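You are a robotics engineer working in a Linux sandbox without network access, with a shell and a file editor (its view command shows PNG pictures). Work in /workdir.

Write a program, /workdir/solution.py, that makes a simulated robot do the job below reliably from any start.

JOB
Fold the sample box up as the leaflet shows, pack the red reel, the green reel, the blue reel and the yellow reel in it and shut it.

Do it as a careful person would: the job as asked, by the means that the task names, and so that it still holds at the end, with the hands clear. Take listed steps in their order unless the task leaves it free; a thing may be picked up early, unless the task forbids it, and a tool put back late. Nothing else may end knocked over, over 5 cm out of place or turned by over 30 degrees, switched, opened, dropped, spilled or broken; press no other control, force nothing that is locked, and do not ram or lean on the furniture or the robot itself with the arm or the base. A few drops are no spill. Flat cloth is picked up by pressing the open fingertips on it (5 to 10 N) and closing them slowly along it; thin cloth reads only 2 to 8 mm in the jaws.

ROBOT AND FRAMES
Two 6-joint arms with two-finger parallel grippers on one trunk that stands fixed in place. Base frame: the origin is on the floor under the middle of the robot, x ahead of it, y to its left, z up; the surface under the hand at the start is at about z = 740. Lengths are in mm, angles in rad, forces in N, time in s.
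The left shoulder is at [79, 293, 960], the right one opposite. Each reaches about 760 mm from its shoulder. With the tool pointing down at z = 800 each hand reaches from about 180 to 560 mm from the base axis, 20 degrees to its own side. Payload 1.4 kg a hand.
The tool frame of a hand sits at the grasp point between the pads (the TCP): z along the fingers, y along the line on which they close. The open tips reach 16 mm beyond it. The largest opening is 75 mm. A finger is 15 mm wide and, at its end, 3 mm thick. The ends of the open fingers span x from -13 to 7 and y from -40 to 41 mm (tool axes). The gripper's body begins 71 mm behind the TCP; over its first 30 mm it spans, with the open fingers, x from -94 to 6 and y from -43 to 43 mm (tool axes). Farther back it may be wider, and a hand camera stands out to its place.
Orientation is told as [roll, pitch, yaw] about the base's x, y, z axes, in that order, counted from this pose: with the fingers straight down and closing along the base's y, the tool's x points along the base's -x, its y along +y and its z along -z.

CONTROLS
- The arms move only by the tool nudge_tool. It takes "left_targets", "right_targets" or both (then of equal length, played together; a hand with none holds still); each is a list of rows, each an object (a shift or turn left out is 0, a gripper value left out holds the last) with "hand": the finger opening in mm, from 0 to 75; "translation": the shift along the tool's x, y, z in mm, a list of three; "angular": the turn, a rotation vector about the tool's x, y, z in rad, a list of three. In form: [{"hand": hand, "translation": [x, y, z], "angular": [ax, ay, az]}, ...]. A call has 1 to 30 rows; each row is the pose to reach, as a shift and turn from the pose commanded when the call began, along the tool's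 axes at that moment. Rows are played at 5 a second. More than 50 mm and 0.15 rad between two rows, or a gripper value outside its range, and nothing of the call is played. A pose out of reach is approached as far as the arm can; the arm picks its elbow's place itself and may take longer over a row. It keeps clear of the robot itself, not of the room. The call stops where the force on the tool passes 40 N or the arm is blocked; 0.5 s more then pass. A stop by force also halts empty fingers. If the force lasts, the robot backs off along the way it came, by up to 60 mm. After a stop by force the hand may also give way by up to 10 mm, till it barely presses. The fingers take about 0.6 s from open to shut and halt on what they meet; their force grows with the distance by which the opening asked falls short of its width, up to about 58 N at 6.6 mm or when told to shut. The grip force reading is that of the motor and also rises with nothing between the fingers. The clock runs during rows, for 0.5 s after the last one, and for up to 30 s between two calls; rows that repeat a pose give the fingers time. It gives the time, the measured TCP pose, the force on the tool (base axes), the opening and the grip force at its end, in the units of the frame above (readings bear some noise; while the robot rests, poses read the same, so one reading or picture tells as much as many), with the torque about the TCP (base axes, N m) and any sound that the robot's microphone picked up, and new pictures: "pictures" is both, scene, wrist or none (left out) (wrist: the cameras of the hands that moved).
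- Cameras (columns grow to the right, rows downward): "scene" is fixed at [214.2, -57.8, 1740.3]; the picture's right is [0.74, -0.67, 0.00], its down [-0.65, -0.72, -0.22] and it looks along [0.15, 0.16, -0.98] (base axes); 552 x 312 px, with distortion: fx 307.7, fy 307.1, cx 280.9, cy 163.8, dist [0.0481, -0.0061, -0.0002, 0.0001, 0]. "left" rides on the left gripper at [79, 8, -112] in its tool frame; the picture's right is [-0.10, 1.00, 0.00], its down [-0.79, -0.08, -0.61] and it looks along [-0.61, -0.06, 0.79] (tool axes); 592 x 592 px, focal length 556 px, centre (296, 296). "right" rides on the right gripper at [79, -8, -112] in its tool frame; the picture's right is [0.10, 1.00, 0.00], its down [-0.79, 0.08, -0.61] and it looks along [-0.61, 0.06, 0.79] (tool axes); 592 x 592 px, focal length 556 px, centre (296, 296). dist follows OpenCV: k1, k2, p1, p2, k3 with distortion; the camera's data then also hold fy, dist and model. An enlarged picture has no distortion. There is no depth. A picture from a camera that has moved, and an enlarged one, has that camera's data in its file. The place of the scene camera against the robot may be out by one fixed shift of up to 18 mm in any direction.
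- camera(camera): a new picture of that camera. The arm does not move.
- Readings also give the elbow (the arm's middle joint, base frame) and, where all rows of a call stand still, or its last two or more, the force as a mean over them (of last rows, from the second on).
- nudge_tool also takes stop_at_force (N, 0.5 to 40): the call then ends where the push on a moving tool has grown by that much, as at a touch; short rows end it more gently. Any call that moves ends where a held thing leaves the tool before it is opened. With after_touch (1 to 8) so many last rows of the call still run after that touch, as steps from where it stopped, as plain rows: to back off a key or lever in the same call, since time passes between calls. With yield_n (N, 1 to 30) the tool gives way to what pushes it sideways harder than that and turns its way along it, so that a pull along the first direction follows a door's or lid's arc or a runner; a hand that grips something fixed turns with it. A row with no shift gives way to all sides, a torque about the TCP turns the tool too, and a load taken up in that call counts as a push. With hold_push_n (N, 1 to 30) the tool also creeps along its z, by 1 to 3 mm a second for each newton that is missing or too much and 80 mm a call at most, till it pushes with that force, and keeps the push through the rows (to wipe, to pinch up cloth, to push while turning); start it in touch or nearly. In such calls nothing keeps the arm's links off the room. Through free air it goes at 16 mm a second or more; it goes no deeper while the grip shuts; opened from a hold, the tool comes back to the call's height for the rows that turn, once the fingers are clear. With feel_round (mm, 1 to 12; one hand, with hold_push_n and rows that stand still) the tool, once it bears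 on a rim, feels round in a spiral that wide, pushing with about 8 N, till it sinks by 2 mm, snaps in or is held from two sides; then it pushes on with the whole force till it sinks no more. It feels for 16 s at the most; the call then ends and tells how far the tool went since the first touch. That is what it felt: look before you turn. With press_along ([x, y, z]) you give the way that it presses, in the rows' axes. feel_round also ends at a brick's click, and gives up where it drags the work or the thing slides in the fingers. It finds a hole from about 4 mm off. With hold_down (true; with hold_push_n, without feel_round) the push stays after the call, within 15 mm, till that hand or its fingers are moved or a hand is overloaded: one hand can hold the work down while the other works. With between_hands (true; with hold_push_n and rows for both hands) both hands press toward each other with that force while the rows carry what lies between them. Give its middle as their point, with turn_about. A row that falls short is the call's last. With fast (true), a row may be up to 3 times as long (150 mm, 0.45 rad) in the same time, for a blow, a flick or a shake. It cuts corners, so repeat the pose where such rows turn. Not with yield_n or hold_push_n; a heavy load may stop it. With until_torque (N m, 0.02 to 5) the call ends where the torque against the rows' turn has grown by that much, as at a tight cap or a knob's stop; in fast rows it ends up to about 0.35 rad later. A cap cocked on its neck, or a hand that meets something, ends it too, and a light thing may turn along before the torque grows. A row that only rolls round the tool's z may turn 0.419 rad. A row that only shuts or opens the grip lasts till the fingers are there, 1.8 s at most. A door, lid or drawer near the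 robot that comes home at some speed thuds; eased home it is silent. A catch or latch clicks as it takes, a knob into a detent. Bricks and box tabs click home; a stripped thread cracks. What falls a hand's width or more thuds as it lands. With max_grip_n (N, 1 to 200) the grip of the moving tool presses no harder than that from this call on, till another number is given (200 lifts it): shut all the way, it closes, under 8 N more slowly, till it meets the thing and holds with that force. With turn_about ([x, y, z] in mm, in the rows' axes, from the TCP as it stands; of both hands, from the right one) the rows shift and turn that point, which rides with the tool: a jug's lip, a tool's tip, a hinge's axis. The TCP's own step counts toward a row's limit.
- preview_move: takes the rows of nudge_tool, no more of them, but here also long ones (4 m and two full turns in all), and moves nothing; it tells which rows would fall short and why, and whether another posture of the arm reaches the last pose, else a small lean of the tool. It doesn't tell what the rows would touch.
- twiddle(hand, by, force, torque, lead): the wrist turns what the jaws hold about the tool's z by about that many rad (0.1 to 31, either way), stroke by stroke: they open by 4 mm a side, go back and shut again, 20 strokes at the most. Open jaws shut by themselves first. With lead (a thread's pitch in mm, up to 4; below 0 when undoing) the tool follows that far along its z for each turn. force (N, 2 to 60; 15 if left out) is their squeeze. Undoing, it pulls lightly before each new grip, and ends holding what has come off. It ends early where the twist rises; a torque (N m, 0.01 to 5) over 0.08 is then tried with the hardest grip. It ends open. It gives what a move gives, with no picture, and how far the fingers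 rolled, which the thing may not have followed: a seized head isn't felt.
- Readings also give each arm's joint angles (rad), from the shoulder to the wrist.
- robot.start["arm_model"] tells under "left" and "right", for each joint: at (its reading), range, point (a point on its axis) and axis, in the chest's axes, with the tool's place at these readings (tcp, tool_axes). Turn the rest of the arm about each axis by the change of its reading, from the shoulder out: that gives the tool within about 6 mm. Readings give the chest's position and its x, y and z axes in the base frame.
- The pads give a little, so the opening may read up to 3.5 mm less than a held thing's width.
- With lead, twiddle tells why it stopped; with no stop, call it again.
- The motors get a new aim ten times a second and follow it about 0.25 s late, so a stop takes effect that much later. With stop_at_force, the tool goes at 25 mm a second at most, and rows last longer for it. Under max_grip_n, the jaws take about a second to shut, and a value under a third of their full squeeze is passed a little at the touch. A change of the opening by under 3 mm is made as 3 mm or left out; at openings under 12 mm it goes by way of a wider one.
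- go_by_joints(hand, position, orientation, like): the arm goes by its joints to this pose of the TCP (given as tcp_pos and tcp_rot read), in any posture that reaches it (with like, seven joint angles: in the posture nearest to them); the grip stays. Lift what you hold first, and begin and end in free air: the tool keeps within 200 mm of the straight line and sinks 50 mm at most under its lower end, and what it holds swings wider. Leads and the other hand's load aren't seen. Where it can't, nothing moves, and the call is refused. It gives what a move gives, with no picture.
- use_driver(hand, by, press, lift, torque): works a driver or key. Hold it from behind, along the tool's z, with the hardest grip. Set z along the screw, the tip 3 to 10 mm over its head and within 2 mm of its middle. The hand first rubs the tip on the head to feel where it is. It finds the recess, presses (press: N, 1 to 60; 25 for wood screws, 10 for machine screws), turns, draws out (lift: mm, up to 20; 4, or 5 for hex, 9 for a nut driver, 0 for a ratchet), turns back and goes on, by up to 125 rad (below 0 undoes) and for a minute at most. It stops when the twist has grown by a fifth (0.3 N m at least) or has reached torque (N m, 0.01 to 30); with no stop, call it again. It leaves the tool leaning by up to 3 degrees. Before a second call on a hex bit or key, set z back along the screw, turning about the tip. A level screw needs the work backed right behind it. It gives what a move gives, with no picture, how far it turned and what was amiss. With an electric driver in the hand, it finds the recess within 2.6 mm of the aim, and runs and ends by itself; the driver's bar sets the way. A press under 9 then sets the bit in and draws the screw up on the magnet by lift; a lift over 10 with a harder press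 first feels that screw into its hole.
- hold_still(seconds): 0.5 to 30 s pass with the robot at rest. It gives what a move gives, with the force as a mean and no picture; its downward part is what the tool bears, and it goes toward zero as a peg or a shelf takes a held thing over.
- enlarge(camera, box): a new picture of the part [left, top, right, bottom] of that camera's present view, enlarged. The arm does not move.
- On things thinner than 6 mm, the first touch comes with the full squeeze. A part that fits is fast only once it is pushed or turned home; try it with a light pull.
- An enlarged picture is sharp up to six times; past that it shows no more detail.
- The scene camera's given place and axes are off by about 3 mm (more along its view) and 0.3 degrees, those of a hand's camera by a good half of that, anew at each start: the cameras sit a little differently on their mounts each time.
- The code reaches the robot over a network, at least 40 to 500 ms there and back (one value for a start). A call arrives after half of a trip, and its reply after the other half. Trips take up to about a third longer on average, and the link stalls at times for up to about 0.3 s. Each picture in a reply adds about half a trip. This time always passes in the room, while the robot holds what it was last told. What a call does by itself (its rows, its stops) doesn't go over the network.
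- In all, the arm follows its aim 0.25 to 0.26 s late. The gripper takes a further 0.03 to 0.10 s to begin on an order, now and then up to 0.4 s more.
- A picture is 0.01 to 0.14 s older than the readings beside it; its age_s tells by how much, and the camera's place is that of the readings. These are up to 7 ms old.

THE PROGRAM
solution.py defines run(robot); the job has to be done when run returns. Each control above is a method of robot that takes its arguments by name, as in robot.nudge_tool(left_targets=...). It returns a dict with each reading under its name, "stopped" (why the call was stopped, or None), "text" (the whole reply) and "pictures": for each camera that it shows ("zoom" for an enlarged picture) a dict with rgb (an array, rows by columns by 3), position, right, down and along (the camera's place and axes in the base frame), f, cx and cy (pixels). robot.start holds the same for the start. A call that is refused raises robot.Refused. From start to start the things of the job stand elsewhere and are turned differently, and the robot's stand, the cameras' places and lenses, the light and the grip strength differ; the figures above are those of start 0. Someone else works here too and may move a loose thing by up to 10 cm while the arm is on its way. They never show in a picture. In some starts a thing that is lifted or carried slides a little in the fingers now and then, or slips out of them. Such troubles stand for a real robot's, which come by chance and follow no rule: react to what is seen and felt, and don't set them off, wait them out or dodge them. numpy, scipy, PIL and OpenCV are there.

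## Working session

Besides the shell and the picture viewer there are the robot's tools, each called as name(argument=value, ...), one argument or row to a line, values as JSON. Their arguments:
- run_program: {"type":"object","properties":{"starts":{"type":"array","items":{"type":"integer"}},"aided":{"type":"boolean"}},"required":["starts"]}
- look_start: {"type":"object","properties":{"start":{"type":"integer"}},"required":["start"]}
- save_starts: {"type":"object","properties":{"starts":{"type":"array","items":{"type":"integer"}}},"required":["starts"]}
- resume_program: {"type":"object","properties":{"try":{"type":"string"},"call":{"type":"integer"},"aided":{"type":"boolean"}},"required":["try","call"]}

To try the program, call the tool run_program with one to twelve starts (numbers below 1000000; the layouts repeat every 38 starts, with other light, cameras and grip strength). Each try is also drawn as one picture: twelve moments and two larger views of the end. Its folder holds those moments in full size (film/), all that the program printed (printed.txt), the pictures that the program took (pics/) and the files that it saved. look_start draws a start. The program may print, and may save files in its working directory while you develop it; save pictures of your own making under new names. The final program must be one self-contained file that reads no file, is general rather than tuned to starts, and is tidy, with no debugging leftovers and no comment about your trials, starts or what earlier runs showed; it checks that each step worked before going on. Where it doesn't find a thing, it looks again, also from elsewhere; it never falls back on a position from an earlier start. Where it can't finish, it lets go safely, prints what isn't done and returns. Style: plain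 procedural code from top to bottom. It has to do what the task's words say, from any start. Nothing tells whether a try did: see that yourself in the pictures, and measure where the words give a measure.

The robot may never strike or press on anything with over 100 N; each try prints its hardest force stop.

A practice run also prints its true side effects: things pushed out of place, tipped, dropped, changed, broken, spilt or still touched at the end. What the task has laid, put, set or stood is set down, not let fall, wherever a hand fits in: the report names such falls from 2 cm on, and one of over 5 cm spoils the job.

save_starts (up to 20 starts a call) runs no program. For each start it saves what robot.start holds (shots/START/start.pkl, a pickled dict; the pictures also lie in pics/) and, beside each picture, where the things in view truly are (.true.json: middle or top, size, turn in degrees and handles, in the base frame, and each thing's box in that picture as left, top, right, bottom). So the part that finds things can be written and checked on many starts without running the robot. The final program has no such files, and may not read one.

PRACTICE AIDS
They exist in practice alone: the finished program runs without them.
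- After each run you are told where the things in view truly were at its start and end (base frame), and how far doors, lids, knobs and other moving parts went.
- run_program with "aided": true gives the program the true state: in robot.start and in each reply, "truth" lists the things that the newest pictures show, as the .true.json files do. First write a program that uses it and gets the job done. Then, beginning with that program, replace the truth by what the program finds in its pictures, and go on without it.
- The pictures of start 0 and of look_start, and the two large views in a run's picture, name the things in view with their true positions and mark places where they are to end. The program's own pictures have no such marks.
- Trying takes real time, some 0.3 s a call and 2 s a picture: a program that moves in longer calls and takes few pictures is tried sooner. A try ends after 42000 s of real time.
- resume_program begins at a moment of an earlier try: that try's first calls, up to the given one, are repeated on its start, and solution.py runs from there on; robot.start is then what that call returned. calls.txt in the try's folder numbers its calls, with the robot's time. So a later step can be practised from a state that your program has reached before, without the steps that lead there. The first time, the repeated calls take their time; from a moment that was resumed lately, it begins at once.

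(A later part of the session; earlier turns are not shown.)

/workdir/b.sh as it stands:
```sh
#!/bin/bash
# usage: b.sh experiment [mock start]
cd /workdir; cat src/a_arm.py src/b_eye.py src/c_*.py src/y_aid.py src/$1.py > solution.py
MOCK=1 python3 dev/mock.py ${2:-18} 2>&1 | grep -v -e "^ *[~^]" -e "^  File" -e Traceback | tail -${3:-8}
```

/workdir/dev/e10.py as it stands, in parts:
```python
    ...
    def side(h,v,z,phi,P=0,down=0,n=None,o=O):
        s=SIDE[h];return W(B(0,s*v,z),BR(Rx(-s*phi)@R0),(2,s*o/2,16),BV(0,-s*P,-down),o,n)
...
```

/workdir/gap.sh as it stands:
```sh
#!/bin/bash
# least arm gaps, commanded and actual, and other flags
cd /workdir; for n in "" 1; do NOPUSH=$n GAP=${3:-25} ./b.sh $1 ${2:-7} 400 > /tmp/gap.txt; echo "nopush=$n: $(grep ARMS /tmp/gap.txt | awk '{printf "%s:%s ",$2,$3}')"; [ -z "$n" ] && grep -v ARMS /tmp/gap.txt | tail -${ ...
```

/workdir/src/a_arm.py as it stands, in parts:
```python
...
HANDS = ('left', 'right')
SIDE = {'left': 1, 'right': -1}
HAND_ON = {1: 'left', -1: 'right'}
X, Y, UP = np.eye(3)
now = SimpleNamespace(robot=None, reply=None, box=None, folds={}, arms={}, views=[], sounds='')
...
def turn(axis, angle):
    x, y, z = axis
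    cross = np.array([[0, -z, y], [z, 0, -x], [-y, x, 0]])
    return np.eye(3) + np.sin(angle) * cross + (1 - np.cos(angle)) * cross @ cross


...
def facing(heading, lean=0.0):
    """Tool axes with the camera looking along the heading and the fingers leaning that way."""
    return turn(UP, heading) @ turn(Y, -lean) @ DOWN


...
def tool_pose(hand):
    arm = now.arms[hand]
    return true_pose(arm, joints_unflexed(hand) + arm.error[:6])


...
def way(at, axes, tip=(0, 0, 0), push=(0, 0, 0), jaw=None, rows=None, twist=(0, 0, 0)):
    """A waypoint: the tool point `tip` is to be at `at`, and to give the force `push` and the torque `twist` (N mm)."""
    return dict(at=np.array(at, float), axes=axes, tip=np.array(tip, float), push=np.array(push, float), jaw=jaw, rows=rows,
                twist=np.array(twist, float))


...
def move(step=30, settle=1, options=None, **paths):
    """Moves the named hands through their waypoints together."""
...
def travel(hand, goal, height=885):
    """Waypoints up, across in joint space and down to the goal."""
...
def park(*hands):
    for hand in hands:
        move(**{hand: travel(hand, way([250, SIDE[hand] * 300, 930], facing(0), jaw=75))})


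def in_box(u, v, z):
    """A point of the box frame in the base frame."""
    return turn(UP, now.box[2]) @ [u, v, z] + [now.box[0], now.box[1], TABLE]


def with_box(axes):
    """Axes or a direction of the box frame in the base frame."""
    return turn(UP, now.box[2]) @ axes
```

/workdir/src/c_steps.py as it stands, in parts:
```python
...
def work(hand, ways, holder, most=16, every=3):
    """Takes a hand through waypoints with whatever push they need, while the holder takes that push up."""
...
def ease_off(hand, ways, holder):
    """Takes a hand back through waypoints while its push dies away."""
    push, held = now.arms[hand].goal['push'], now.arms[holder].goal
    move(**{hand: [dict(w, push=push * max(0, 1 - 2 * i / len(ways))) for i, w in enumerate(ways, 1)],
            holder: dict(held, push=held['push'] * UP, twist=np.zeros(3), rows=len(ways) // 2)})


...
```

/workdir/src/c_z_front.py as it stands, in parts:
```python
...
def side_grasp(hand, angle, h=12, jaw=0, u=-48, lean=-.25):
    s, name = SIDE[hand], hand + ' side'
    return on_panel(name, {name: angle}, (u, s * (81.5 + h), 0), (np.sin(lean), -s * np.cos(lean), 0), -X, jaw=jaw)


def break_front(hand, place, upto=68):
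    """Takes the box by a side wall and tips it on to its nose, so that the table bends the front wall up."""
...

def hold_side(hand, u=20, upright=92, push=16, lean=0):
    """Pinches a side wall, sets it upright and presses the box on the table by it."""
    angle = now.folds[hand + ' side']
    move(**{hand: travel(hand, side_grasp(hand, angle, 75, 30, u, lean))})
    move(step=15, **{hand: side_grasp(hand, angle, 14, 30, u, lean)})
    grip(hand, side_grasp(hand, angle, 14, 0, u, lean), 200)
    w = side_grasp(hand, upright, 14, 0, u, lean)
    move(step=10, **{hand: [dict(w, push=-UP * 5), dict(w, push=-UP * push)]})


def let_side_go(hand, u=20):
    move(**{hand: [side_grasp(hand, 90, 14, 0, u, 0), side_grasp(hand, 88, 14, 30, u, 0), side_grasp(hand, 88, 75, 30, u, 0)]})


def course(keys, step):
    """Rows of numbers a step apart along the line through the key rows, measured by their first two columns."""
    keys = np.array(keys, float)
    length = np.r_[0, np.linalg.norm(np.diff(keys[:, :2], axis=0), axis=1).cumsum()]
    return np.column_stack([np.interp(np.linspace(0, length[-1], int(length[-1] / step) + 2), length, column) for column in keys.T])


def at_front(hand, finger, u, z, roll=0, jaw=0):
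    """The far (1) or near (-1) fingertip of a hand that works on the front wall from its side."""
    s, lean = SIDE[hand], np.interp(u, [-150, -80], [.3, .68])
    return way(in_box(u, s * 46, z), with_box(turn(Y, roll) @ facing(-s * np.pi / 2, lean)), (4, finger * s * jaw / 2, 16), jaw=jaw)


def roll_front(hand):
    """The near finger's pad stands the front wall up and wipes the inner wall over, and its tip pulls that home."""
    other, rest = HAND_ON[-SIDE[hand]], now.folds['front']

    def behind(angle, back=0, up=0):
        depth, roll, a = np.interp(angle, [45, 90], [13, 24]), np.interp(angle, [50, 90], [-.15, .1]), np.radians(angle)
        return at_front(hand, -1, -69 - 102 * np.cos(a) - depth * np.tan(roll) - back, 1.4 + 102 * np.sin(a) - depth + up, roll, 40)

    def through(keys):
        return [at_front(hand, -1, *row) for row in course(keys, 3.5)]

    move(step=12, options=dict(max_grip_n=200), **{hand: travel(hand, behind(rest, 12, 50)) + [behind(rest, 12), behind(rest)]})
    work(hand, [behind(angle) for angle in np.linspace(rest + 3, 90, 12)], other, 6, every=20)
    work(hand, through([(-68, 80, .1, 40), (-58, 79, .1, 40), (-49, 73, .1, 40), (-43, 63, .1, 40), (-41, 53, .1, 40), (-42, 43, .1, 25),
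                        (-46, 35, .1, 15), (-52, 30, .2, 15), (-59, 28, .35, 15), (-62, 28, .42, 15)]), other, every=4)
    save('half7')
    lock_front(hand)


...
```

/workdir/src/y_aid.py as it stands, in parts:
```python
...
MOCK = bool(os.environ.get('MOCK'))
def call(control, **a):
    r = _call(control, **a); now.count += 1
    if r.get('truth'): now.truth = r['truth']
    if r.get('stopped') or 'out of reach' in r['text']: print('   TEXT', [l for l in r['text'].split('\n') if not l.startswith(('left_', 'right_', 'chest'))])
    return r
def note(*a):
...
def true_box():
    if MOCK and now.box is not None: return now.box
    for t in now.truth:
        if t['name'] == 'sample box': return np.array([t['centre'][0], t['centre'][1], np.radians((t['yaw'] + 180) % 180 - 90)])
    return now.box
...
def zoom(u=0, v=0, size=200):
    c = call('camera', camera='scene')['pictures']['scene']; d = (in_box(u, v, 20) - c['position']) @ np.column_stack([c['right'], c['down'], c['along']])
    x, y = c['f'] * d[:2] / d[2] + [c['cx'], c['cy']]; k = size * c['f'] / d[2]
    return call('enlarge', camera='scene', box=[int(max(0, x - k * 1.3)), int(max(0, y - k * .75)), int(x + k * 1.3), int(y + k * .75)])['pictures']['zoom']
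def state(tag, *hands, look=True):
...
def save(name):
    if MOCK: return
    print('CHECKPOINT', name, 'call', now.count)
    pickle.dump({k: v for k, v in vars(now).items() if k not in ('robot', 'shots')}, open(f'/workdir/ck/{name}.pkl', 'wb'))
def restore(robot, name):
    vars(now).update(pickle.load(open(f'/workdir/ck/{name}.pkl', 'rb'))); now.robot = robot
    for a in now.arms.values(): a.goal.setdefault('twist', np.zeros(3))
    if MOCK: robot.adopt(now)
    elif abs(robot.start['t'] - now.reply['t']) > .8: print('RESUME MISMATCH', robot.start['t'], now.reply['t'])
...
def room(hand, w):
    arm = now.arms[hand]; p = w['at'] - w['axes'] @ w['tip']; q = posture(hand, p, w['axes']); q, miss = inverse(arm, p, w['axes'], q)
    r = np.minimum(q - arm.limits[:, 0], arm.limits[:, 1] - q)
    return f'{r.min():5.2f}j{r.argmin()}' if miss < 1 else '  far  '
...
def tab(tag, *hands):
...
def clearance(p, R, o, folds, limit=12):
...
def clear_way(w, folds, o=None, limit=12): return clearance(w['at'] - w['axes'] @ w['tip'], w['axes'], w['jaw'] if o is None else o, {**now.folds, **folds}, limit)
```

resume_program(
  try="068_start7",
  call=237,
  aided=true,
)

```text
start 7: the program ran to its end; ended at 532 s after 24 calls; force stops 0; side effects: none; picture: runs/071_start7/film.png
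truly, at the start (base frame, mm): sample box middle [306.0, -21.0, 741.0], turned -90.0 degrees; reel middle [336.0, 304.0, 754.0], turned 93.0 degrees; sample box inside top [307.0, -21.0, 743.0], turned -90.0 degrees; reel middle [246.0, 299.0, 754.0], turned 93.0 degrees; reel middle [303.0, -382.0, 754.0], turned -19.0 degrees; reel middle [332.0, -297.0, 754.0], turned -19.0 degrees; sample box left side middle [305.0, 85.0, 741.0], turned to -0.0 degrees (shut 90.0, open 0.0); sample box right back ear middle [401.0, -126.0, 741.0], turned to 0.0 degrees (shut 90.0, open 0.0); sample box right side middle [306.0, -126.0, 741.0], turned to -0.0 degrees (shut 90.0, open 0.0); sample box left back ear middle [400.0, 85.0, 741.0], turned to 0.0 degrees (shut 90.0, open 0.0); sample box left front ear middle [207.0, 84.0, 741.0], turned to -0.0 degrees (shut 90.0, open 0.0); sample box back wall middle [401.0, -20.0, 741.0], turned to -0.0 degrees (shut 90.0, open 0.0); sample box right lid wing middle [495.0, -115.0, 741.0], turned to 0.0 degrees (shut 90.0, open 0.0); sample box right front ear middle [209.0, -127.0, 741.0], turned to -0.0 degrees (shut 90.0, open 0.0); sample box front wall middle [210.0, -21.0, 741.0], turned to -0.0 degrees (shut 90.0, open 0.0); second sample tray middle [318.0, -340.0, 746.0], turned -19.0 degrees
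truly, at the end (base frame, mm): sample box middle [380.0, -17.0, 742.0], turned -90.0 degrees; reel middle [336.0, 304.0, 754.0], turned 93.0 degrees; sample box inside top [382.0, -18.0, 743.0], turned -90.0 degrees; reel middle [246.0, 299.0, 754.0], turned 93.0 degrees; reel middle [303.0, -382.0, 754.0], turned -19.0 degrees; reel middle [332.0, -297.0, 754.0], turned -19.0 degrees; first sample tray middle [291.0, 301.0, 746.0], turned 93.0 degrees; second sample tray middle [318.0, -340.0, 746.0], turned -19.0 degrees; sample box right front ear middle [305.0, -76.0, 771.0], turned to 77.9 degrees (shut 90.0, open 0.0); sample box right side middle [380.0, -104.0, 765.0], turned to 77.7 degrees (shut 90.0, open 0.0); sample box left front ear middle [312.0, 41.0, 772.0], turned to 89.6 degrees (shut 90.0, open 0.0); sample box inner wall middle [301.0, -17.0, 796.0], turned to 60.6 degrees (shut 90.0, open 0.0); sample box left side middle [380.0, 70.0, 765.0], turned to 76.6 degrees (shut 90.0, open 0.0); sample box wall top middle [279.0, -17.0, 783.0], turned to 43.2 degrees (shut 90.0, open 0.0); sample box front wall middle [293.0, -17.0, 760.0], turned to 51.6 degrees (shut 90.0, open 0.0); sample box right back ear middle [446.0, -78.0, 771.0], turned to 95.0 degrees (shut 90.0, open 0.0)
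truly, parts that move: sample box left side turns from 90 (shut) to 0 (open) degrees: -0 at the start, -0 to 92 on the way, 76.6 at the end; sample box right back ear turns from 90 (shut) to 0 (open) degrees: 0 at the start, 0 to 95 on the way, 95 at the end; sample box right side turns from 90 (shut) to 0 (open) degrees: -0 at the start, -0 to 88.3 on the way, 77.7 at the end; sample box left back ear turns from 90 (shut) to 0 (open) degrees: 0 at the start, 0 to 95.3 on the way, 95.3 at the end; sample box left front ear turns from 90 (shut) to 0 (open) degrees: -0 at the start, -0 to 89.6 on the way, 89.6 at the end; sample box back wall turns from 90 (shut) to 0 (open) degrees: -0 at the start, -0 to 0.1 on the way, -0 at the end; sample box right lid wing turns from 90 (shut) to 0 (open) degrees: 0 at the start, 0 to 0 on the way, 0 at the end; sample box right front ear turns from 90 (shut) to 0 (open) degrees: -0 at the start, -0 to 89.6 on the way, 77.9 at the end
F 2 0 #239 r e[2,1,2] F[-3,-1,3] o0.0 g44 | 381,-19,741 y0 t0 inner=72 rfe=89 top=75 
      f/t/i 87.4 74.8 71.8 tab [-39.5  13.1]
F 5 0 #241 r e[2,1,0] F[8,0,-1] o0.0 g44 | 381,-19,741 y0 t0 inner=92 
      f/t/i 88.7 75.1 92.5 tab [-55.    5.2]
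       {'inner': '0@[7,3,16]', 'right side': '5@[7,-22,-44]'}
F 8 1 #243 r e[6,1,-1] F[11,0,-1] o0.0 g44 | 381,-19,741 y0 t0 inner=98 
      f/t/i 89.1 73.9 97.8 tab [-58.4   4.6]
       {'inner': '2@[7,3,16]', 'right side': '4@[7,-22,-44]'}
F 10 2 #245 r e[6,3,0] F[13,1,-1] o0.0 g43 | 380,-18,741 y0 t0 inner=100 top=73 
      f/t/i 89.2 72.7 100.1 tab [-59.3   4.5]
       {'inner': '2@[7,3,16]'}
F 12 2 #247 r e[4,2,-1] F[13,1,-1] o0.0 g44 | 380,-18,742 y-1 t0 inner=103 
      f/t/i 89.3 71.5 102.6 tab [-60.4   4.5]
       {'inner': '2@[7,3,16]'}
CHECKPOINT home7 call 247
F 10 -3 #249 r e[4,3,0] F[10,1,1] o0.0 g44 | 380,-18,741 y-1 t0 inner=104 top=71 
      f/t/i 89.5 70.8 104.3 tab [-61.2   4.5]
       {'inner': '1@[7,3,16]'}
F 10 -7 #251 r e[1,3,-1] F[12,0,4] o0.0 g44 | 380,-18,741 y-1 t0  
      f/t/i 89.5 70.8 104.4 tab [-61.3   4.5]
       {'top': '3@[7,15,-22]', 'inner': '-1@[7,3,14]', 'right front ear': '3@[7,13,-16]'}
F 8 -9 #253 r e[3,1,-4] F[7,1,5] o0.0 g43 | 380,-18,741 y-1 t0  
      f/t/i 89.5 70.8 104.4 tab [-61.3   4.5]
       {'top': '5@[7,16,-24]', 'inner': '0@[7,3,16]', 'right side': '4@[7,-23,-46]'}
off #255 | 380,-18,741 y-1 t0 front=52 inner=61 rfe=78 rs=78 top=43 
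      f/t/i 51.6 43.2 60.7 tab [-57.7  65.5]
free #257 | 380,-17,742 y0 t0 ls=77 
      f/t/i 51.6 43.2 60.6 tab [-57.7  65.5]
```

```bash
cd /workdir; python3 - <<'E'
s=open('src/y_aid.py').read()
s=s.replace("    if r.get('stopped') or 'out of reach' in r['text']: print('   TEXT', [l for l in r['text'].split('\\n') if not l.startswith(('left_', 'right_', 'chest'))])",
"    odd = [l for l in r['text'].split('\\n') if not l.startswith(('left_', 'right_', 'chest', 't:', 'left joints', 'right joints')) and l.strip()]\n    if odd and control == 'nudge_tool': print('   TEXT', now.count, odd)")
open('src/y_aid.py','w').write(s)
E
grep -n "odd" src/y_aid.py
cat > src/e5.py <<'E'
def run(robot):
    restore(robot, 'half7'); hand, other = 'right', 'left'
    held = now.arms[other].goal
    def go(F, Z, u=-61, z=15):
        w = at_front(hand, -1, u, z, .42, 15); push = with_box([-F, 0, Z]); level = push * [1, 1, 0] * .9
        move(**{hand: dict(w, push=push, rows=3), other: dict(held, push=-UP * 16 - level, twist=-np.cross(w['at'] - held['at'], level) * UP, rows=3)})
    go(2, 0, -50, 14); go(5, 1, -56); go(8, 2); go(10, 3); go(12, 4); go(13, 5); tab('home', hand)
    go(6, -14); tab('down', hand); now.box = true_box()
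    let_side_go('left'); tab('free', hand); now.box = true_box()
    def top(z, F=0): return way(in_box(-66.5, 45, z), with_box(facing(-np.pi / 2, .45)), (6, 0, 16), -UP * F, 0)
    move(left=travel('left', top(75), 850)); move(step=6, left=top(54)); tab('over', 'left'); save('top7')
    for F in 5, 10, 15, 20, 25:
        move(left=dict(top(53, F), rows=3)); tab('press %d' % F, 'left')
    ease = [at_front(hand, -1, -61 + i, 20, .42, 15) for i in range(16)] + [at_front(hand, -1, -40, 90, 0, 15)]
    move(right=ease); tab('right off')
    move(left=[top(53), top(100)]); tab('left off'); park(*HANDS); zoom()
E
./gap.sh e5 7 20; ./b.sh e5 7
```

```text
12:    odd = [l for l in r['text'].split('\n') if not l.startswith(('left_', 'right_', 'chest', 't:', 'left joints', 'right joints')) and l.strip()]
13:    if odd and control == 'nudge_tool': print('   TEXT', now.count, odd)
nopush=: 16:0 17:12 
mock ok 21 calls
nopush=1: 0:16 1:11 2:11 3:11 4:11 5:11 6:11 8:13 9:8 10:10 11:10 12:10 13:10 14:10 15:8 16:0 17:12 
   ARMS 16 0 [[314.0, 28.0, 846.0], [346.0, -66.0, 852.0]] ([(3, -84, 65, -62), (3, -76, 39, -45)], [377.0, -22.0, 939.0])
mock ok 21 calls
```

```bash
cd /workdir; python3 - <<'E'
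s=open('src/e5.py').read()
s=s.replace("facing(-np.pi / 2, .45)","facing(-np.pi / 2, .6)").replace("+ [at_front(hand, -1, -40, 90, 0, 15)]","+ [at_front(hand, -1, -40, 90, .42, 15)]").replace("in_box(-66.5, 45, z)","in_box(-66.5, 50, z)")
open('src/e5.py','w').write(s)
E
./gap.sh e5 7 20; ./b.sh e5 7
```

```text
nopush=: 
mock ok 21 calls
nopush=1: 0:16 1:11 2:11 3:11 4:11 5:11 6:11 
mock ok 21 calls
```

resume_program(
  try="068_start7",
  call=237,
  aided=true,
)

```text
start 7: the program crashed; ended at 530 s after 25 calls; force stops 1, the hardest at 40 N; side effects: none; picture: runs/072_start7/film.png
truly, at the start (base frame, mm): sample box middle [306.0, -21.0, 741.0], turned -90.0 degrees; reel middle [336.0, 304.0, 754.0], turned 93.0 degrees; sample box inside top [307.0, -21.0, 743.0], turned -90.0 degrees; reel middle [246.0, 299.0, 754.0], turned 93.0 degrees; reel middle [303.0, -382.0, 754.0], turned -19.0 degrees; reel middle [332.0, -297.0, 754.0], turned -19.0 degrees; sample box left side middle [305.0, 85.0, 741.0], turned to -0.0 degrees (shut 90.0, open 0.0); sample box right back ear middle [401.0, -126.0, 741.0], turned to 0.0 degrees (shut 90.0, open 0.0); sample box right side middle [306.0, -126.0, 741.0], turned to -0.0 degrees (shut 90.0, open 0.0); sample box left back ear middle [400.0, 85.0, 741.0], turned to 0.0 degrees (shut 90.0, open 0.0); sample box left front ear middle [207.0, 84.0, 741.0], turned to -0.0 degrees (shut 90.0, open 0.0); sample box back wall middle [401.0, -20.0, 741.0], turned to -0.0 degrees (shut 90.0, open 0.0); sample box right lid wing middle [495.0, -115.0, 741.0], turned to 0.0 degrees (shut 90.0, open 0.0); sample box right front ear middle [209.0, -127.0, 741.0], turned to -0.0 degrees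 (shut 90.0, open 0.0); sample box front wall middle [210.0, -21.0, 741.0], turned to -0.0 degrees (shut 90.0, open 0.0); second sample tray middle [318.0, -340.0, 746.0], turned -19.0 degrees
truly, at the end (base frame, mm): sample box middle [338.0, -23.0, 742.0], turned -94.0 degrees; reel middle [336.0, 304.0, 754.0], turned 93.0 degrees; sample box inside top [340.0, -23.0, 743.0], turned -94.0 degrees; reel middle [246.0, 299.0, 754.0], turned 93.0 degrees; reel middle [303.0, -382.0, 754.0], turned -19.0 degrees; reel middle [332.0, -297.0, 754.0], turned -19.0 degrees; sample box right side middle [332.0, -109.0, 765.0], turned to 79.7 degrees (shut 90.0, open 0.0); sample box left front ear middle [273.0, 39.0, 771.0], turned to 87.3 degrees (shut 90.0, open 0.0); sample box left side middle [345.0, 63.0, 765.0], turned to 78.8 degrees (shut 90.0, open 0.0); sample box right front ear middle [261.0, -75.0, 770.0], turned to 79.8 degrees (shut 90.0, open 0.0); sample box right back ear middle [400.0, -87.0, 770.0], turned to 94.7 degrees (shut 90.0, open 0.0); sample box inner wall middle [261.0, -17.0, 795.0], turned to 63.4 degrees (shut 90.0, open 0.0); sample box front wall middle [252.0, -17.0, 761.0], turned to 52.9 degrees (shut 90.0, open 0.0); sample box wall top middle [238.0, -16.0, 783.0], turned to 42.9 degrees (shut 90.0, open 0.0); sample box left back ear middle [408.0, 32.0, 770.0], turned to 95.1 degrees (shut 90.0, open 0.0); sample box back wall middle [434.0, -30.0, 742.0], turned to -0.0 degrees (shut 90.0, open 0.0)
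truly, parts that move: sample box left side turns from 90 (shut) to 0 (open) degrees: -0 at the start, -0 to 91.8 on the way, 78.8 at the end; sample box right back ear turns from 90 (shut) to 0 (open) degrees: 0 at the start, 0 to 94.7 on the way, 94.7 at the end; sample box right side turns from 90 (shut) to 0 (open) degrees: -0 at the start, -0 to 88.3 on the way, 79.7 at the end; sample box left back ear turns from 90 (shut) to 0 (open) degrees: 0 at the start, 0 to 95.3 on the way, 95.1 at the end; sample box left front ear turns from 90 (shut) to 0 (open) degrees: -0 at the start, -0 to 87.3 on the way, 87.3 at the end; sample box back wall turns from 90 (shut) to 0 (open) degrees: -0 at the start, -0 to 1.4 on the way, -0 at the end; sample box right lid wing turns from 90 (shut) to 0 (open) degrees: 0 at the start, 0 to 0.6 on the way, 0.6 at the end; sample box right front ear turns from 90 (shut) to 0 (open) degrees: -0 at the start, -0 to 89.8 on the way, 79.8 at the end
home #244 r e[0,4,3] F[13,2,-5] o13.7 g0 | 379,-18,742 y-1 t0 front=90 inner=110 rfe=90 top=70 
      f/t/i 89.9 70.0 110.0 tab [-65.3   4.3]
down #246 r e[0,4,1] F[2,2,15] o14.1 g0 | 379,-18,741 y-1 t0  
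      f/t/i 89.9 69.4 110.1 tab [-64.9   4.4]
free #248 r e[-1,3,0] F[2,2,13] o14.1 g0 | 379,-18,747 y-1 t4  
      f/t/i 90.0 70.0 110.0 tab [-65.3   4.3]
over #251 l e[-3,1,1] F[-1,-1,4] o0.0 g43 | 373,-22,745 y0 t2 inner=107 ls=88 top=68 
      f/t/i 89.6 68.2 106.7 tab [-61.2   4.7]
CHECKPOINT top7 call 251
press 5 #253 l e[-2,2,-4] F[-1,1,8] o0.0 g44 | 372,-22,741 y0 t0  
      f/t/i 89.6 68.7 106.2 tab [-61.2   4.7]
press 10 #255 l e[-1,2,-3] F[-1,1,11] o0.0 g44 | 372,-23,741 y0 t0 inner=104 top=71 
      f/t/i 89.5 70.8 104.2 tab [-61.2   4.5]
press 15 #257 l e[0,1,-2] F[-1,0,17] o0.0 g44 | 372,-23,741 y0 t0  
      f/t/i 89.5 70.9 104.1 tab [-61.2   4.5]
press 20 #259 l e[-2,2,-3] F[0,0,22] o0.0 g44 | 372,-23,741 y0 t0  
      f/t/i 89.5 70.9 104.1 tab [-61.2   4.5]
press 25 #261 l e[-3,2,-5] F[1,-1,26] o0.0 g44 | 372,-23,741 y0 t0  
      f/t/i 89.5 70.9 104.1 tab [-61.2   4.5]
   TEXT 262 ['stops so far: 1, the hardest at 40 N', 'stopped in row 5 (left hand): the force on the tool passed its limit at 40 N (the readings are from after the stop); the commanded pose is now the measured one']
Traceback (most recent call last):
  File "solution.py", line 938, in run
    move(right=ease); tab('right off')
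    ~~~~^^^^^^^^^^^^
  File "solution.py", line 212, in move
    play({hand: path[first:first + 30] for hand, path in fine.items()}, options or {})
    ~~~~^^^^^^^^^^^^^^^^^^^^^^^^^^^^^^^^^^^^^^^^^^^^^^^^^^^^^^^^^^^^^^^^^^^^^^^^^^^^^^
  File "solution.py", line 229, in play
    raise Trouble(f"a move was cut short: {reply['stopped'] or 'out of reach'}")
<run_path>.Trouble: a move was cut short: stopped in row 5 (left hand): the force on the tool passed its limit at 40 N (the readings are from after the stop); the commanded pose is now the measured one
```

```bash
cd /workdir; python3 - <<'E'
s=open('src/c_z_front.py').read()
s=s.replace("np.interp(u, [-150, -80], [.3, .68])","np.interp(u, [-150, -80], [.3, .58])").replace("in_box(u, s * 46, z)","in_box(u, s * 40, z)")
i=s.index("    work(hand, through(");
s=s[:i]+'''    work(hand, through([(-68, 80, .1, 40), (-58, 79, .1, 40), (-49, 73, .1, 40), (-43, 63, .1, 40), (-41, 53, .1, 40), (-41, 43, .1, 25),
                        (-42, 33, .1, 10), (-44, 24, .25, 0), (-49, 16, .42, 0)]), other, every=6)
    save('half7')
    lock_front(hand)


def lock_front(hand):
    other = HAND_ON[-SIDE[hand]]
    held = now.arms[other].goal
    for F, Z in (5, 1), (8, 2), (11, 3), (13, 4), (14, 5), (13, 0), (13, -5), (13, -9), (13, -13):
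        w = at_front(hand, -1, -61, 14, .42, 0); push = with_box([-F, 0, Z]); level = push * [1, 1, 0] * .9
        move(**{hand: dict(w, push=push, rows=3), other: dict(held, push=-UP * 16 - level, twist=-np.cross(w['at'] - held['at'], level) * UP, rows=3)}); tab('F %d %d' % (F, Z), hand)
        if not MOCK and Z < 0: print('      ', clearance(*tool_pose(hand), 0, {**now.folds, **now.shown}, 5))
        if F == 14: save('home7')
    ease_off(hand, [at_front(hand, -1, -61 + i, 14, .42, 0) for i in range(16)] + [at_front(hand, -1, -45, 90, .3, 0)], other)
'''
s=s.replace("def hold_side(hand, u=20","def hold_side(hand, u=45").replace("def let_side_go(hand, u=20","def let_side_go(hand, u=45")
open('src/c_z_front.py','w').write(s)
s=open('src/c_steps.py').read()
s=s.replace("def hold_side(hand, u=20","def hold_side(hand, u=45").replace("def let_side_go(hand, u=20","def let_side_go(hand, u=45")
open('src/c_steps.py','w').write(s)
E
cat > src/e5.py <<'E'
def run(robot):
    restore(robot, 'ears7'); now.table_edge = 120
    break_front('left', 378); state('put'); now.box = true_box()
    if not MOCK: print(clear_way(side_grasp('left', 77, 14, 30, 45, 0), {}), clear_way(side_grasp('left', 92, 14, 3, 45, 0), {'left side': 92}))
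    hold_side('left'); state('held', 'left'); now.box = true_box(); save('held7')
    roll_front('right'); tab('off')
    let_side_go('left'); tab('free'); park(*HANDS); zoom()
E
cat > src/e6.py <<'E'
def run(robot):
    restore(robot, 'held7')
    for u in 20,30,35,45:
      for lean in 0,.2,.35:
        w=side_grasp('left', 77, 14, 30, u, lean)
        print(u,lean,clear_way(w, {'left side':77}), clear_way(side_grasp('left', 92, 14, 3, u, lean), {'left side': 92}), room('left',w))
E
./b.sh e6 7 20
```

```text
20 0 {'left back ear': '5@[-40,-29,-18]', 'table': '11'} {'left side': '0@[7,-2,-14]', 'left back ear': '6@[-40,-15,-18]'}  0.87j3
20 0.2 {'table': '10'} {'base': '11@[7,-4,16]', 'left side': '0@[-13,2,0]'}  1.17j3
20 0.35 {'table': '9'} {'base': '10@[7,-4,16]', 'left side': '0@[0,2,-12]'}  1.05j2
30 0 {'left back ear': '-1@[-36,-21,-14]', 'table': '11'} {'left side': '0@[7,-2,-14]', 'left back ear': '-1@[-36,-14,-14]'}  0.84j3
30 0.2 {'left back ear': '7@[-35,-27,-12]', 'table': '10'} {'base': '11@[7,-4,16]', 'left side': '0@[-13,2,0]', 'left back ear': '8@[-35,-13,-12]'}  1.15j3
30 0.35 {'table': '9'} {'base': '10@[7,-4,16]', 'left side': '0@[0,2,-12]'}  1.09j2
35 0 {'left back ear': '-1@[-31,-26,-8]', 'table': '11'} {'left side': '0@[7,-2,-14]', 'left back ear': '-1@[-33,-5,-10]'}  0.82j3
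35 0.2 {'left back ear': '3@[-33,-26,-10]', 'table': '10'} {'base': '11@[7,-4,16]', 'left side': '0@[-13,2,0]', 'left back ear': '4@[-33,-13,-10]'}  1.13j3
35 0.35 {'left back ear': '9@[-33,-26,-10]', 'table': '9'} {'base': '10@[7,-4,16]', 'left side': '0@[0,2,-12]', 'left back ear': '10@[-33,-13,-10]'}  1.11j2
45 0 {'left back ear': '-1@[-21,-27,-12]', 'table': '11'} {'left side': '0@[7,-2,-14]', 'left back ear': '-1@[-23,-2,0]'}  0.79j3
45 0.2 {'left back ear': '-1@[-25,-24,-2]', 'table': '10'} {'base': '11@[7,-4,16]', 'left side': '0@[-13,2,0]', 'left back ear': '-1@[-27,-8,-4]'}  1.11j3
45 0.35 {'left back ear': '-0@[-29,-25,-6]', 'table': '9'} {'base': '10@[7,-4,16]', 'left side': '0@[0,2,-12]', 'left back ear': '1@[-29,-11,-6]'}  1.16j2
mock ok 0 calls
```

```bash
cd /workdir; sed -i 's/def hold_side(hand, u=45/def hold_side(hand, u=20/; s/def let_side_go(hand, u=45/def let_side_go(hand, u=20/' src/c_steps.py
python3 - <<'E'
s=open('src/c_z_front.py').read()
s=s[:s.index("def at_front")]+'''def at_front(hand, finger, u, z, roll=0, jaw=0, lean=.68):
    """The far (1) or near (-1) fingertip of a hand that works on the front wall from its side."""
    s, lean = SIDE[hand], np.interp(u, [-150, -80], [.3, lean])
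    return way(in_box(u, s * 46, z), with_box(turn(Y, roll) @ facing(-s * np.pi / 2, lean)), (4, finger * s * jaw / 2, 16), jaw=jaw)


def roll_front(hand):
    """The near finger's pad stands the front wall up and wipes the inner wall over."""
    other, rest = HAND_ON[-SIDE[hand]], now.folds['front']

    def behind(angle, back=0, up=0):
        depth, roll, a = np.interp(angle, [45, 90], [13, 24]), np.interp(angle, [50, 90], [-.15, .1]), np.radians(angle)
        return at_front(hand, -1, -69 - 102 * np.cos(a) - depth * np.tan(roll) - back, 1.4 + 102 * np.sin(a) - depth + up, roll, 40)

    def through(keys):
        return [at_front(hand, -1, *row) for row in course(keys, 3.5)]

    move(step=12, options=dict(max_grip_n=200), **{hand: travel(hand, behind(rest, 12, 50)) + [behind(rest, 12), behind(rest)]})
    work(hand, [behind(angle) for angle in np.linspace(rest + 3, 90, 12)], other, 6, every=20)
    work(hand, through([(-68, 80, .1, 40), (-58, 79, .1, 40), (-49, 73, .1, 40), (-43, 63, .1, 40), (-41, 53, .1, 40), (-42, 43, .1, 25),
                        (-46, 35, .1, 15), (-52, 30, .2, 15), (-59, 28, .35, 15), (-62, 28, .42, 15)]), other, every=4)
    save('half7')
    unroll(hand)


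def unroll(hand):
    other = HAND_ON[-SIDE[hand]]
    ease_off(hand, [at_front(hand, -1, *row) for row in course([(-54, 26, .42, 15), (-42, 34, .2, 15), (-36, 50, .1, 15), (-40, 70, .1, 15), (-50, 95, 0, 15)], 6)], other)


def lock_front(hand):
    """The near finger stands the wall up again while the far one turns the inner wall down and pulls it home."""
    other = HAND_ON[-SIDE[hand]]

    def through(finger, keys, step=3.5):
        return [at_front(hand, finger, *row, lean=.5) for row in course(keys, step)]

    move(step=12, **{hand: through(-1, [(-122, 80, -.3, 75), (-110, 30, -.3, 75)], 12)}); tab('astride', hand)
    work(hand, through(-1, [(-104, 30, -.3, 75), (-84, 34, -.3, 75), (-73, 38, -.4, 70)]), other, 7, every=4)
    move(**{hand: dict(at_front(hand, -1, -73, 38, -.45, 42, .5), push=now.arms[hand].goal['push'], rows=4)}); tab('over', hand)
    work(hand, through(1, [(-35, 53, -.4, 41), (-35, 44, -.25, 40), (-40, 32, -.1, 36), (-47, 22, .05, 32), (-54, 15, .12, 30)]), other, 9, every=3)
    save('near7')
    held = now.arms[other].goal
    for F, Z in (5, 1), (8, 3), (11, 4), (13, 5), (14, 6), (13, 0), (13, -5), (13, -9), (13, -13):
        w = at_front(hand, 1, -63, 14, .12, 26, .5); push = with_box([-F, 0, Z]); level = push * [1, 1, 0] * .9
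        move(**{hand: dict(w, push=push, rows=3), other: dict(held, push=-UP * 16 - level, twist=-np.cross(w['at'] - held['at'], level) * UP, rows=3)}); tab('F %d %d' % (F, Z), hand)
        if not MOCK and Z < 0: print('      ', clearance(*tool_pose(hand), 26, {**now.folds, **now.shown}, 5))
        if F == 14: save('home7')
    ease_off(hand, through(1, [(-63, 14, .12, 26), (-50, 16, 0, 50)], 1.5) + through(1, [(-36, 40, 0, 75), (-36, 90, 0, 75)], 15), other)
'''
open('src/c_z_front.py','w').write(s)
E
cat > src/e5.py <<'E'
def run(robot):
    restore(robot, 'half7')
    unroll('right'); tab('hook'); save('hook7')
    lock_front('right'); tab('off')
    let_side_go('left'); tab('free'); park(*HANDS); zoom()
E
./gap.sh e5 7 25; 
cat > src/e6.py <<'E'
def run(robot):
    restore(robot, 'half7'); S={'left side':92,'right side':88,'left front ear':90,'right front ear':90}
    print(clear_way(at_front('right',-1,-110,30,-.3,75,.5),dict(S,front=52,top=43,inner=60,**{'right side':78})))
    print(clear_way(at_front('right',-1,-73,38,-.45,42,.5),dict(S,front=90,top=43,inner=60)))
    print(clear_way(at_front('right',1,-63,14,.12,26,.5),dict(S,front=90,top=70,inner=110)))
E
./b.sh e6 7 20; ./b.sh e5 7
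```

```text
nopush=: 
   MOCK 35 right {'platform'} -4 [180.0, -115.0, 768.0]
   MOCK 36 right {'platform'} -9 [173.0, -125.0, 765.0]
mock ok 43 calls
nopush=1: 0:17 10:24 11:23 12:22 24:23 25:19 26:16 27:12 28:16 29:21 30:21 31:21 32:21 33:21 34:21 35:21 36:21 37:21 
{'front': '10@[4,38,10]', 'top': '10@[0,38,10]'}
{'front': '-1@[7,21,16]', 'top': '6@[-12,21,12]', 'inner': '6@[7,-21,16]', 'right front ear': '3@[7,21,16]'}
{'base': '9@[7,-16,16]', 'front': '7@[7,-13,16]', 'top': '6@[-2,-13,-22]', 'inner': '1@[7,-13,16]', 'right side': '11@[7,-32,-34]', 'right front ear': '4@[7,-13,16]'}
mock ok 0 calls
   MOCK 35 right {'platform'} -4 [180.0, -115.0, 768.0]
   MOCK 36 right {'platform'} -9 [173.0, -125.0, 765.0]
mock ok 43 calls
```

```bash
cd /workdir; sed -i 's/(5, 1), (8, 3), (11, 4), (13, 5), (14, 6), (13, 0), (13, -5), (13, -9), (13, -13)/(5, 1), (8, 3), (10, 4), (12, 5), (11, 0), (11, -4), (11, -8), (11, -12)/; s/if F == 14/if F == 12/' src/c_z_front.py; ./b.sh e5 7
```

```text
mock ok 42 calls
```

resume_program(
  try="068_start7",
  call=237,
  aided=true,
)

```text
start 7: the program crashed; ended at 560 s after 60 calls; force stops 0; side effects: none; picture: runs/073_start7/film.png
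truly, at the start (base frame, mm): sample box middle [306.0, -21.0, 741.0], turned -90.0 degrees; reel middle [336.0, 304.0, 754.0], turned 93.0 degrees; sample box inside top [307.0, -21.0, 743.0], turned -90.0 degrees; reel middle [246.0, 299.0, 754.0], turned 93.0 degrees; reel middle [303.0, -382.0, 754.0], turned -19.0 degrees; reel middle [332.0, -297.0, 754.0], turned -19.0 degrees; sample box left side middle [305.0, 85.0, 741.0], turned to -0.0 degrees (shut 90.0, open 0.0); sample box right back ear middle [401.0, -126.0, 741.0], turned to 0.0 degrees (shut 90.0, open 0.0); sample box right side middle [306.0, -126.0, 741.0], turned to -0.0 degrees (shut 90.0, open 0.0); sample box left back ear middle [400.0, 85.0, 741.0], turned to 0.0 degrees (shut 90.0, open 0.0); sample box left front ear middle [207.0, 84.0, 741.0], turned to -0.0 degrees (shut 90.0, open 0.0); sample box back wall middle [401.0, -20.0, 741.0], turned to -0.0 degrees (shut 90.0, open 0.0); sample box right lid wing middle [495.0, -115.0, 741.0], turned to 0.0 degrees (shut 90.0, open 0.0); sample box right front ear middle [209.0, -127.0, 741.0], turned to -0.0 degrees (shut 90.0, open 0.0); sample box front wall middle [210.0, -21.0, 741.0], turned to -0.0 degrees (shut 90.0, open 0.0); second sample tray middle [318.0, -340.0, 746.0], turned -19.0 degrees
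truly, at the end (base frame, mm): sample box middle [343.0, -12.0, 742.0], turned -97.0 degrees; reel middle [336.0, 304.0, 754.0], turned 93.0 degrees; sample box inside top [344.0, -12.0, 743.0], turned -97.0 degrees; reel middle [246.0, 299.0, 754.0], turned 93.0 degrees; reel middle [303.0, -382.0, 754.0], turned -19.0 degrees; reel middle [332.0, -297.0, 754.0], turned -19.0 degrees; sample box left back ear middle [416.0, 40.0, 771.0], turned to 95.1 degrees (shut 90.0, open 0.0); sample box right back ear middle [401.0, -81.0, 771.0], turned to 94.7 degrees (shut 90.0, open 0.0); sample box left side middle [354.0, 74.0, 765.0], turned to 76.6 degrees (shut 90.0, open 0.0); sample box inner wall middle [252.0, -1.0, 804.0], turned to 57.8 degrees (shut 90.0, open 0.0); sample box wall top middle [240.0, 1.0, 782.0], turned to 17.7 degrees (shut 90.0, open 0.0); sample box front wall middle [256.0, -1.0, 760.0], turned to 50.1 degrees (shut 90.0, open 0.0); sample box left front ear middle [283.0, 55.0, 772.0], turned to 90.5 degrees (shut 90.0, open 0.0); sample box back wall middle [438.0, -24.0, 742.0], turned to 0.2 degrees (shut 90.0, open 0.0); sample box left lid wing middle [542.0, 59.0, 742.0], turned to 1.0 degrees (shut 90.0, open 0.0); sample box lid middle [528.0, -35.0, 742.0], turned to -0.2 degrees (shut 90.0, open 0.0)
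truly, parts that move: sample box left side turns from 90 (shut) to 0 (open) degrees: -0 at the start, -0 to 92 on the way, 76.6 at the end; sample box right back ear turns from 90 (shut) to 0 (open) degrees: 0 at the start, 0 to 95 on the way, 94.7 at the end; sample box right side turns from 90 (shut) to 0 (open) degrees: -0 at the start, -0 to 89.8 on the way, 75.8 at the end; sample box left back ear turns from 90 (shut) to 0 (open) degrees: 0 at the start, 0 to 95.3 on the way, 95.1 at the end; sample box left front ear turns from 90 (shut) to 0 (open) degrees: -0 at the start, -0 to 90.5 on the way, 90.5 at the end; sample box back wall turns from 90 (shut) to 0 (open) degrees: -0 at the start, -0.1 to 6.9 on the way, 0.2 at the end; sample box right lid wing turns from 90 (shut) to 0 (open) degrees: 0 at the start, 0 to 0.2 on the way, 0.2 at the end; sample box right front ear turns from 90 (shut) to 0 (open) degrees: -0 at the start, -0 to 115.7 on the way, 75.8 at the end
 [-29.5  51.3]
F 8 3 #280 r e[26,0,23] F[8,-7,8] o49.4 g55 | 381,-18,741 y0 t0 front=82 rfe=108 top=7 
      f/t/i 81.7 6.9 97.6 tab [-31.5  50.6]
F 10 4 #282 r e[19,0,20] F[1,0,0] o49.4 g56 | 380,-17,742 y0 t0 front=68 inner=99 rfe=88 rs=89 top=21 
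      f/t/i 68.2 20.7 99.1 tab [-42.6  46.1]
F 12 5 #284 r e[19,0,20] F[4,-1,0] o49.4 g55 | 381,-17,742 y0 t0  
      f/t/i 68.0 21.0 99.1 tab [-42.7  46. ]
CHECKPOINT home7 call 284
F 11 0 #286 r e[19,0,19] F[-1,-2,4] o49.4 g56 | 381,-17,742 y-1 t0  
      f/t/i 67.9 21.4 99.1 tab [-42.8  45.7]
F 11 -4 #288 r e[20,1,20] F[0,-1,8] o49.4 g56 | 381,-17,742 y-1 t0  
      f/t/i 67.6 21.8 99.1 tab [-43.   45.5]
       {'inner': '-1@[-9,13,6]', 'right front ear': '-1@[-12,14,12]'}
F 11 -8 #290 r e[20,1,20] F[2,0,12] o49.4 g55 | 382,-18,742 y-1 t0 top=22 
      f/t/i 67.3 22.3 99.1 tab [-43.3  45.3]
       {'inner': '-1@[-9,19,6]', 'right front ear': '-1@[-12,14,12]'}
F 11 -12 #292 r e[21,0,19] F[0,-1,17] o49.4 g56 | 382,-18,742 y-1 t0  
      f/t/i 67.5 22.0 99.6 tab [-43.2  45. ]
       {'inner': '-1@[-9,19,6]', 'right front ear': '-1@[-10,15,14]'}
off #294 | 337,-10,750 y-5 t7 back=7 front=52 inner=58 rfe=77 rs=76 top=18 
      f/t/i 51.7 17.7 58.0 tab [-74.9  83.2]
free #296 | 343,-12,742 y-7 t0 back=0 front=50 lfe=90 ls=77 
      f/t/i 50.1 17.7 57.8 tab [-77.3  83.1]
   TEXT 297 ['left hand out of reach, approached as far as the arm can: row 1 (row 1: joint 4 at its end (1 is at the shoulder); short by 23.0 mm and 0.0 rad)']
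Traceback (most recent call last):
  File "solution.py", line 945, in run
    let_side_go('left'); tab('free'); park(*HANDS); zoom()
                                      ~~~~^^^^^^^^
  File "solution.py", line 286, in park
    move(**{hand: travel(hand, way([250, SIDE[hand] * 300, 930], facing(0), jaw=75))})
    ~~~~^^^^^^^^^^^^^^^^^^^^^^^^^^^^^^^^^^^^^^^^^^^^^^^^^^^^^^^^^^^^^^^^^^^^^^^^^^^^^^
  File "solution.py", line 212, in move
    play({hand: path[first:first + 30] for hand, path in fine.items()}, options or {})
    ~~~~^^^^^^^^^^^^^^^^^^^^^^^^^^^^^^^^^^^^^^^^^^^^^^^^^^^^^^^^^^^^^^^^^^^^^^^^^^^^^^
  File "solution.py", line 229, in play
    raise Trouble(f"a move was cut short: {reply['stopped'] or 'out of reach'}")
<run_path>.Trouble: a move was cut short: out of reach
```

```bash
cd /workdir; head -24 runs/073_start7/printed.txt | cut -c1-170
```

```text
hook #239 | 381,-19,741 y0 t0 front=52 inner=42 rfe=76 rs=76 top=44 
      f/t/i 51.6 43.8 42.1 tab [-65.8  77.9]
CHECKPOINT hook7 call 239
astride #241 r e[-1,-1,-2] F[-1,2,3] o74.9 g0 | 381,-19,741 y0 t0  
      f/t/i 51.6 43.8 42.1 tab [-65.8  77.9]
w [-98. -46.  31.] [-0.5 -1.1  2.9] #245 r e[-1,4,0] F[-3,0,-1] o74.9 g0 | 381,-19,741 y0 t0  
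w [-85. -46.  34.] [ 0.5 -1.4  1.5] #250 r e[-3,-2,0] F[-4,0,1] o74.9 g0 | 381,-19,741 y0 t0 front=66 rfe=81 rs=73 
w [-73. -46.  38.] [ 1.8  0.3 -0.1] #255 r e[-6,-5,-4] F[0,-1,-1] o71.1 g1 | 381,-19,741 y0 t0 front=74 inner=39 rfe=88 top=40 
over #257 r e[-9,-6,-5] F[0,1,1] o49.4 g56 | 381,-19,741 y0 t0 front=65 inner=95 rfe=81 rs=75 top=1 
      f/t/i 64.7 0.6 95.2 tab [-50.2  66.8]
w [-35. -46.  50.] [ 5.3  2.5 -3.9] #260 r e[-6,-5,-2] F[-8,-6,8] o49.4 g56 | 381,-19,741 y0 t0 front=71 rfe=89 
w [-37. -46.  40.] [ 5.1  3.6 -6.4] #264 r e[1,-4,4] F[-8,-8,14] o49.4 g56 | 382,-19,741 y0 t0 front=78 rfe=99 top=-2 
w [-41. -46.  31.] [ 3.1  3.5 -7.7] #268 r e[7,-2,10] F[-6,-7,17] o49.4 g56 | 382,-19,741 y0 t0 front=83 inner=97 rfe=106 rs=77 
w [-47. -46.  22.] [ 1.3  3.4 -8.2] #272 r e[15,-1,16] F[-3,-7,17] o49.4 g56 | 382,-19,741 y0 t0 front=87 rfe=113 rs=80 
w [-54. -46.  15.] [ 0.   3.3 -8.4] #276 r e[22,-1,21] F[-2,-8,22] o49.4 g55 | 382,-19,741 y0 t0 front=89 rfe=116 rs=82 top=0 
CHECKPOINT near7 call 276
F 5 1 #278 r e[28,-2,23] F[7,-7,11] o49.4 g55 | 381,-19,741 y0 t0 front=84 rfe=110 top=4 
      f/t/i 84.1 4.0 97.5 tab [-29.5  51.3]
F 8 3 #280 r e[26,0,23] F[8,-7,8] o49.4 g55 | 381,-18,741 y0 t0 front=82 rfe=108 top=7 
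      f/t/i 81.7 6.9 97.6 tab [-31.5  50.6]
F 10 4 #282 r e[19,0,20] F[1,0,0] o49.4 g56 | 380,-17,742 y0 t0 front=68 inner=99 rfe=88 rs=89 top=21 
      f/t/i 68.2 20.7 99.1 tab [-42.6  46.1]
F 12 5 #284 r e[19,0,20] F[4,-1,0] o49.4 g55 | 381,-17,742 y0 t0  
      f/t/i 68.0 21.0 99.1 tab [-42.7  46. ]
```

```bash
cd /workdir; cat > src/e5.py <<'E'
def run(robot):
    restore(robot, 'half7'); hand, other = 'right', 'left'
    held = now.arms[other].goal
    def at(u, z): return way(in_box(u, -43, z), with_box(turn(Y, .4) @ facing(np.pi / 2, .58)), (4, 0, 16), jaw=0)
    def go(F, Z, u=-61, z=13):
        w = at(u, z); push = with_box([-F, -.2 * F, Z]); level = push * [1, 1, 0] * .9
        move(**{hand: dict(w, push=push, rows=3), other: dict(held, push=-UP * 16 - level, twist=-np.cross(w['at'] - held['at'], level) * UP, rows=3)})
        if F > 9: tab('F %d %d' % (F, Z), hand)
        if not MOCK and F > 11: print('      ', clearance(*tool_pose(hand), 0, {**now.folds, **now.shown}, 5))
    go(3, 0, -50, 16); go(5, 1, -56); go(8, 2); go(10, 3); go(12, 4); go(13, 5); save('home7')
    go(12, -3); go(12, -7); go(12, -11)
    ease_off(hand, [at(-61 + i, 15) for i in range(16)] + [at(-40, 90)], other); tab('off')
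    let_side_go('left'); tab('free'); park(*HANDS); zoom()
E
./gap.sh e5 7 30; ./b.sh e5 7
```

```text
nopush=: 9:17 
mock ok 15 calls
nopush=1: 0:2 1:1 2:2 3:3 4:3 5:3 6:3 7:3 8:3 9:2 
mock ok 15 calls
```

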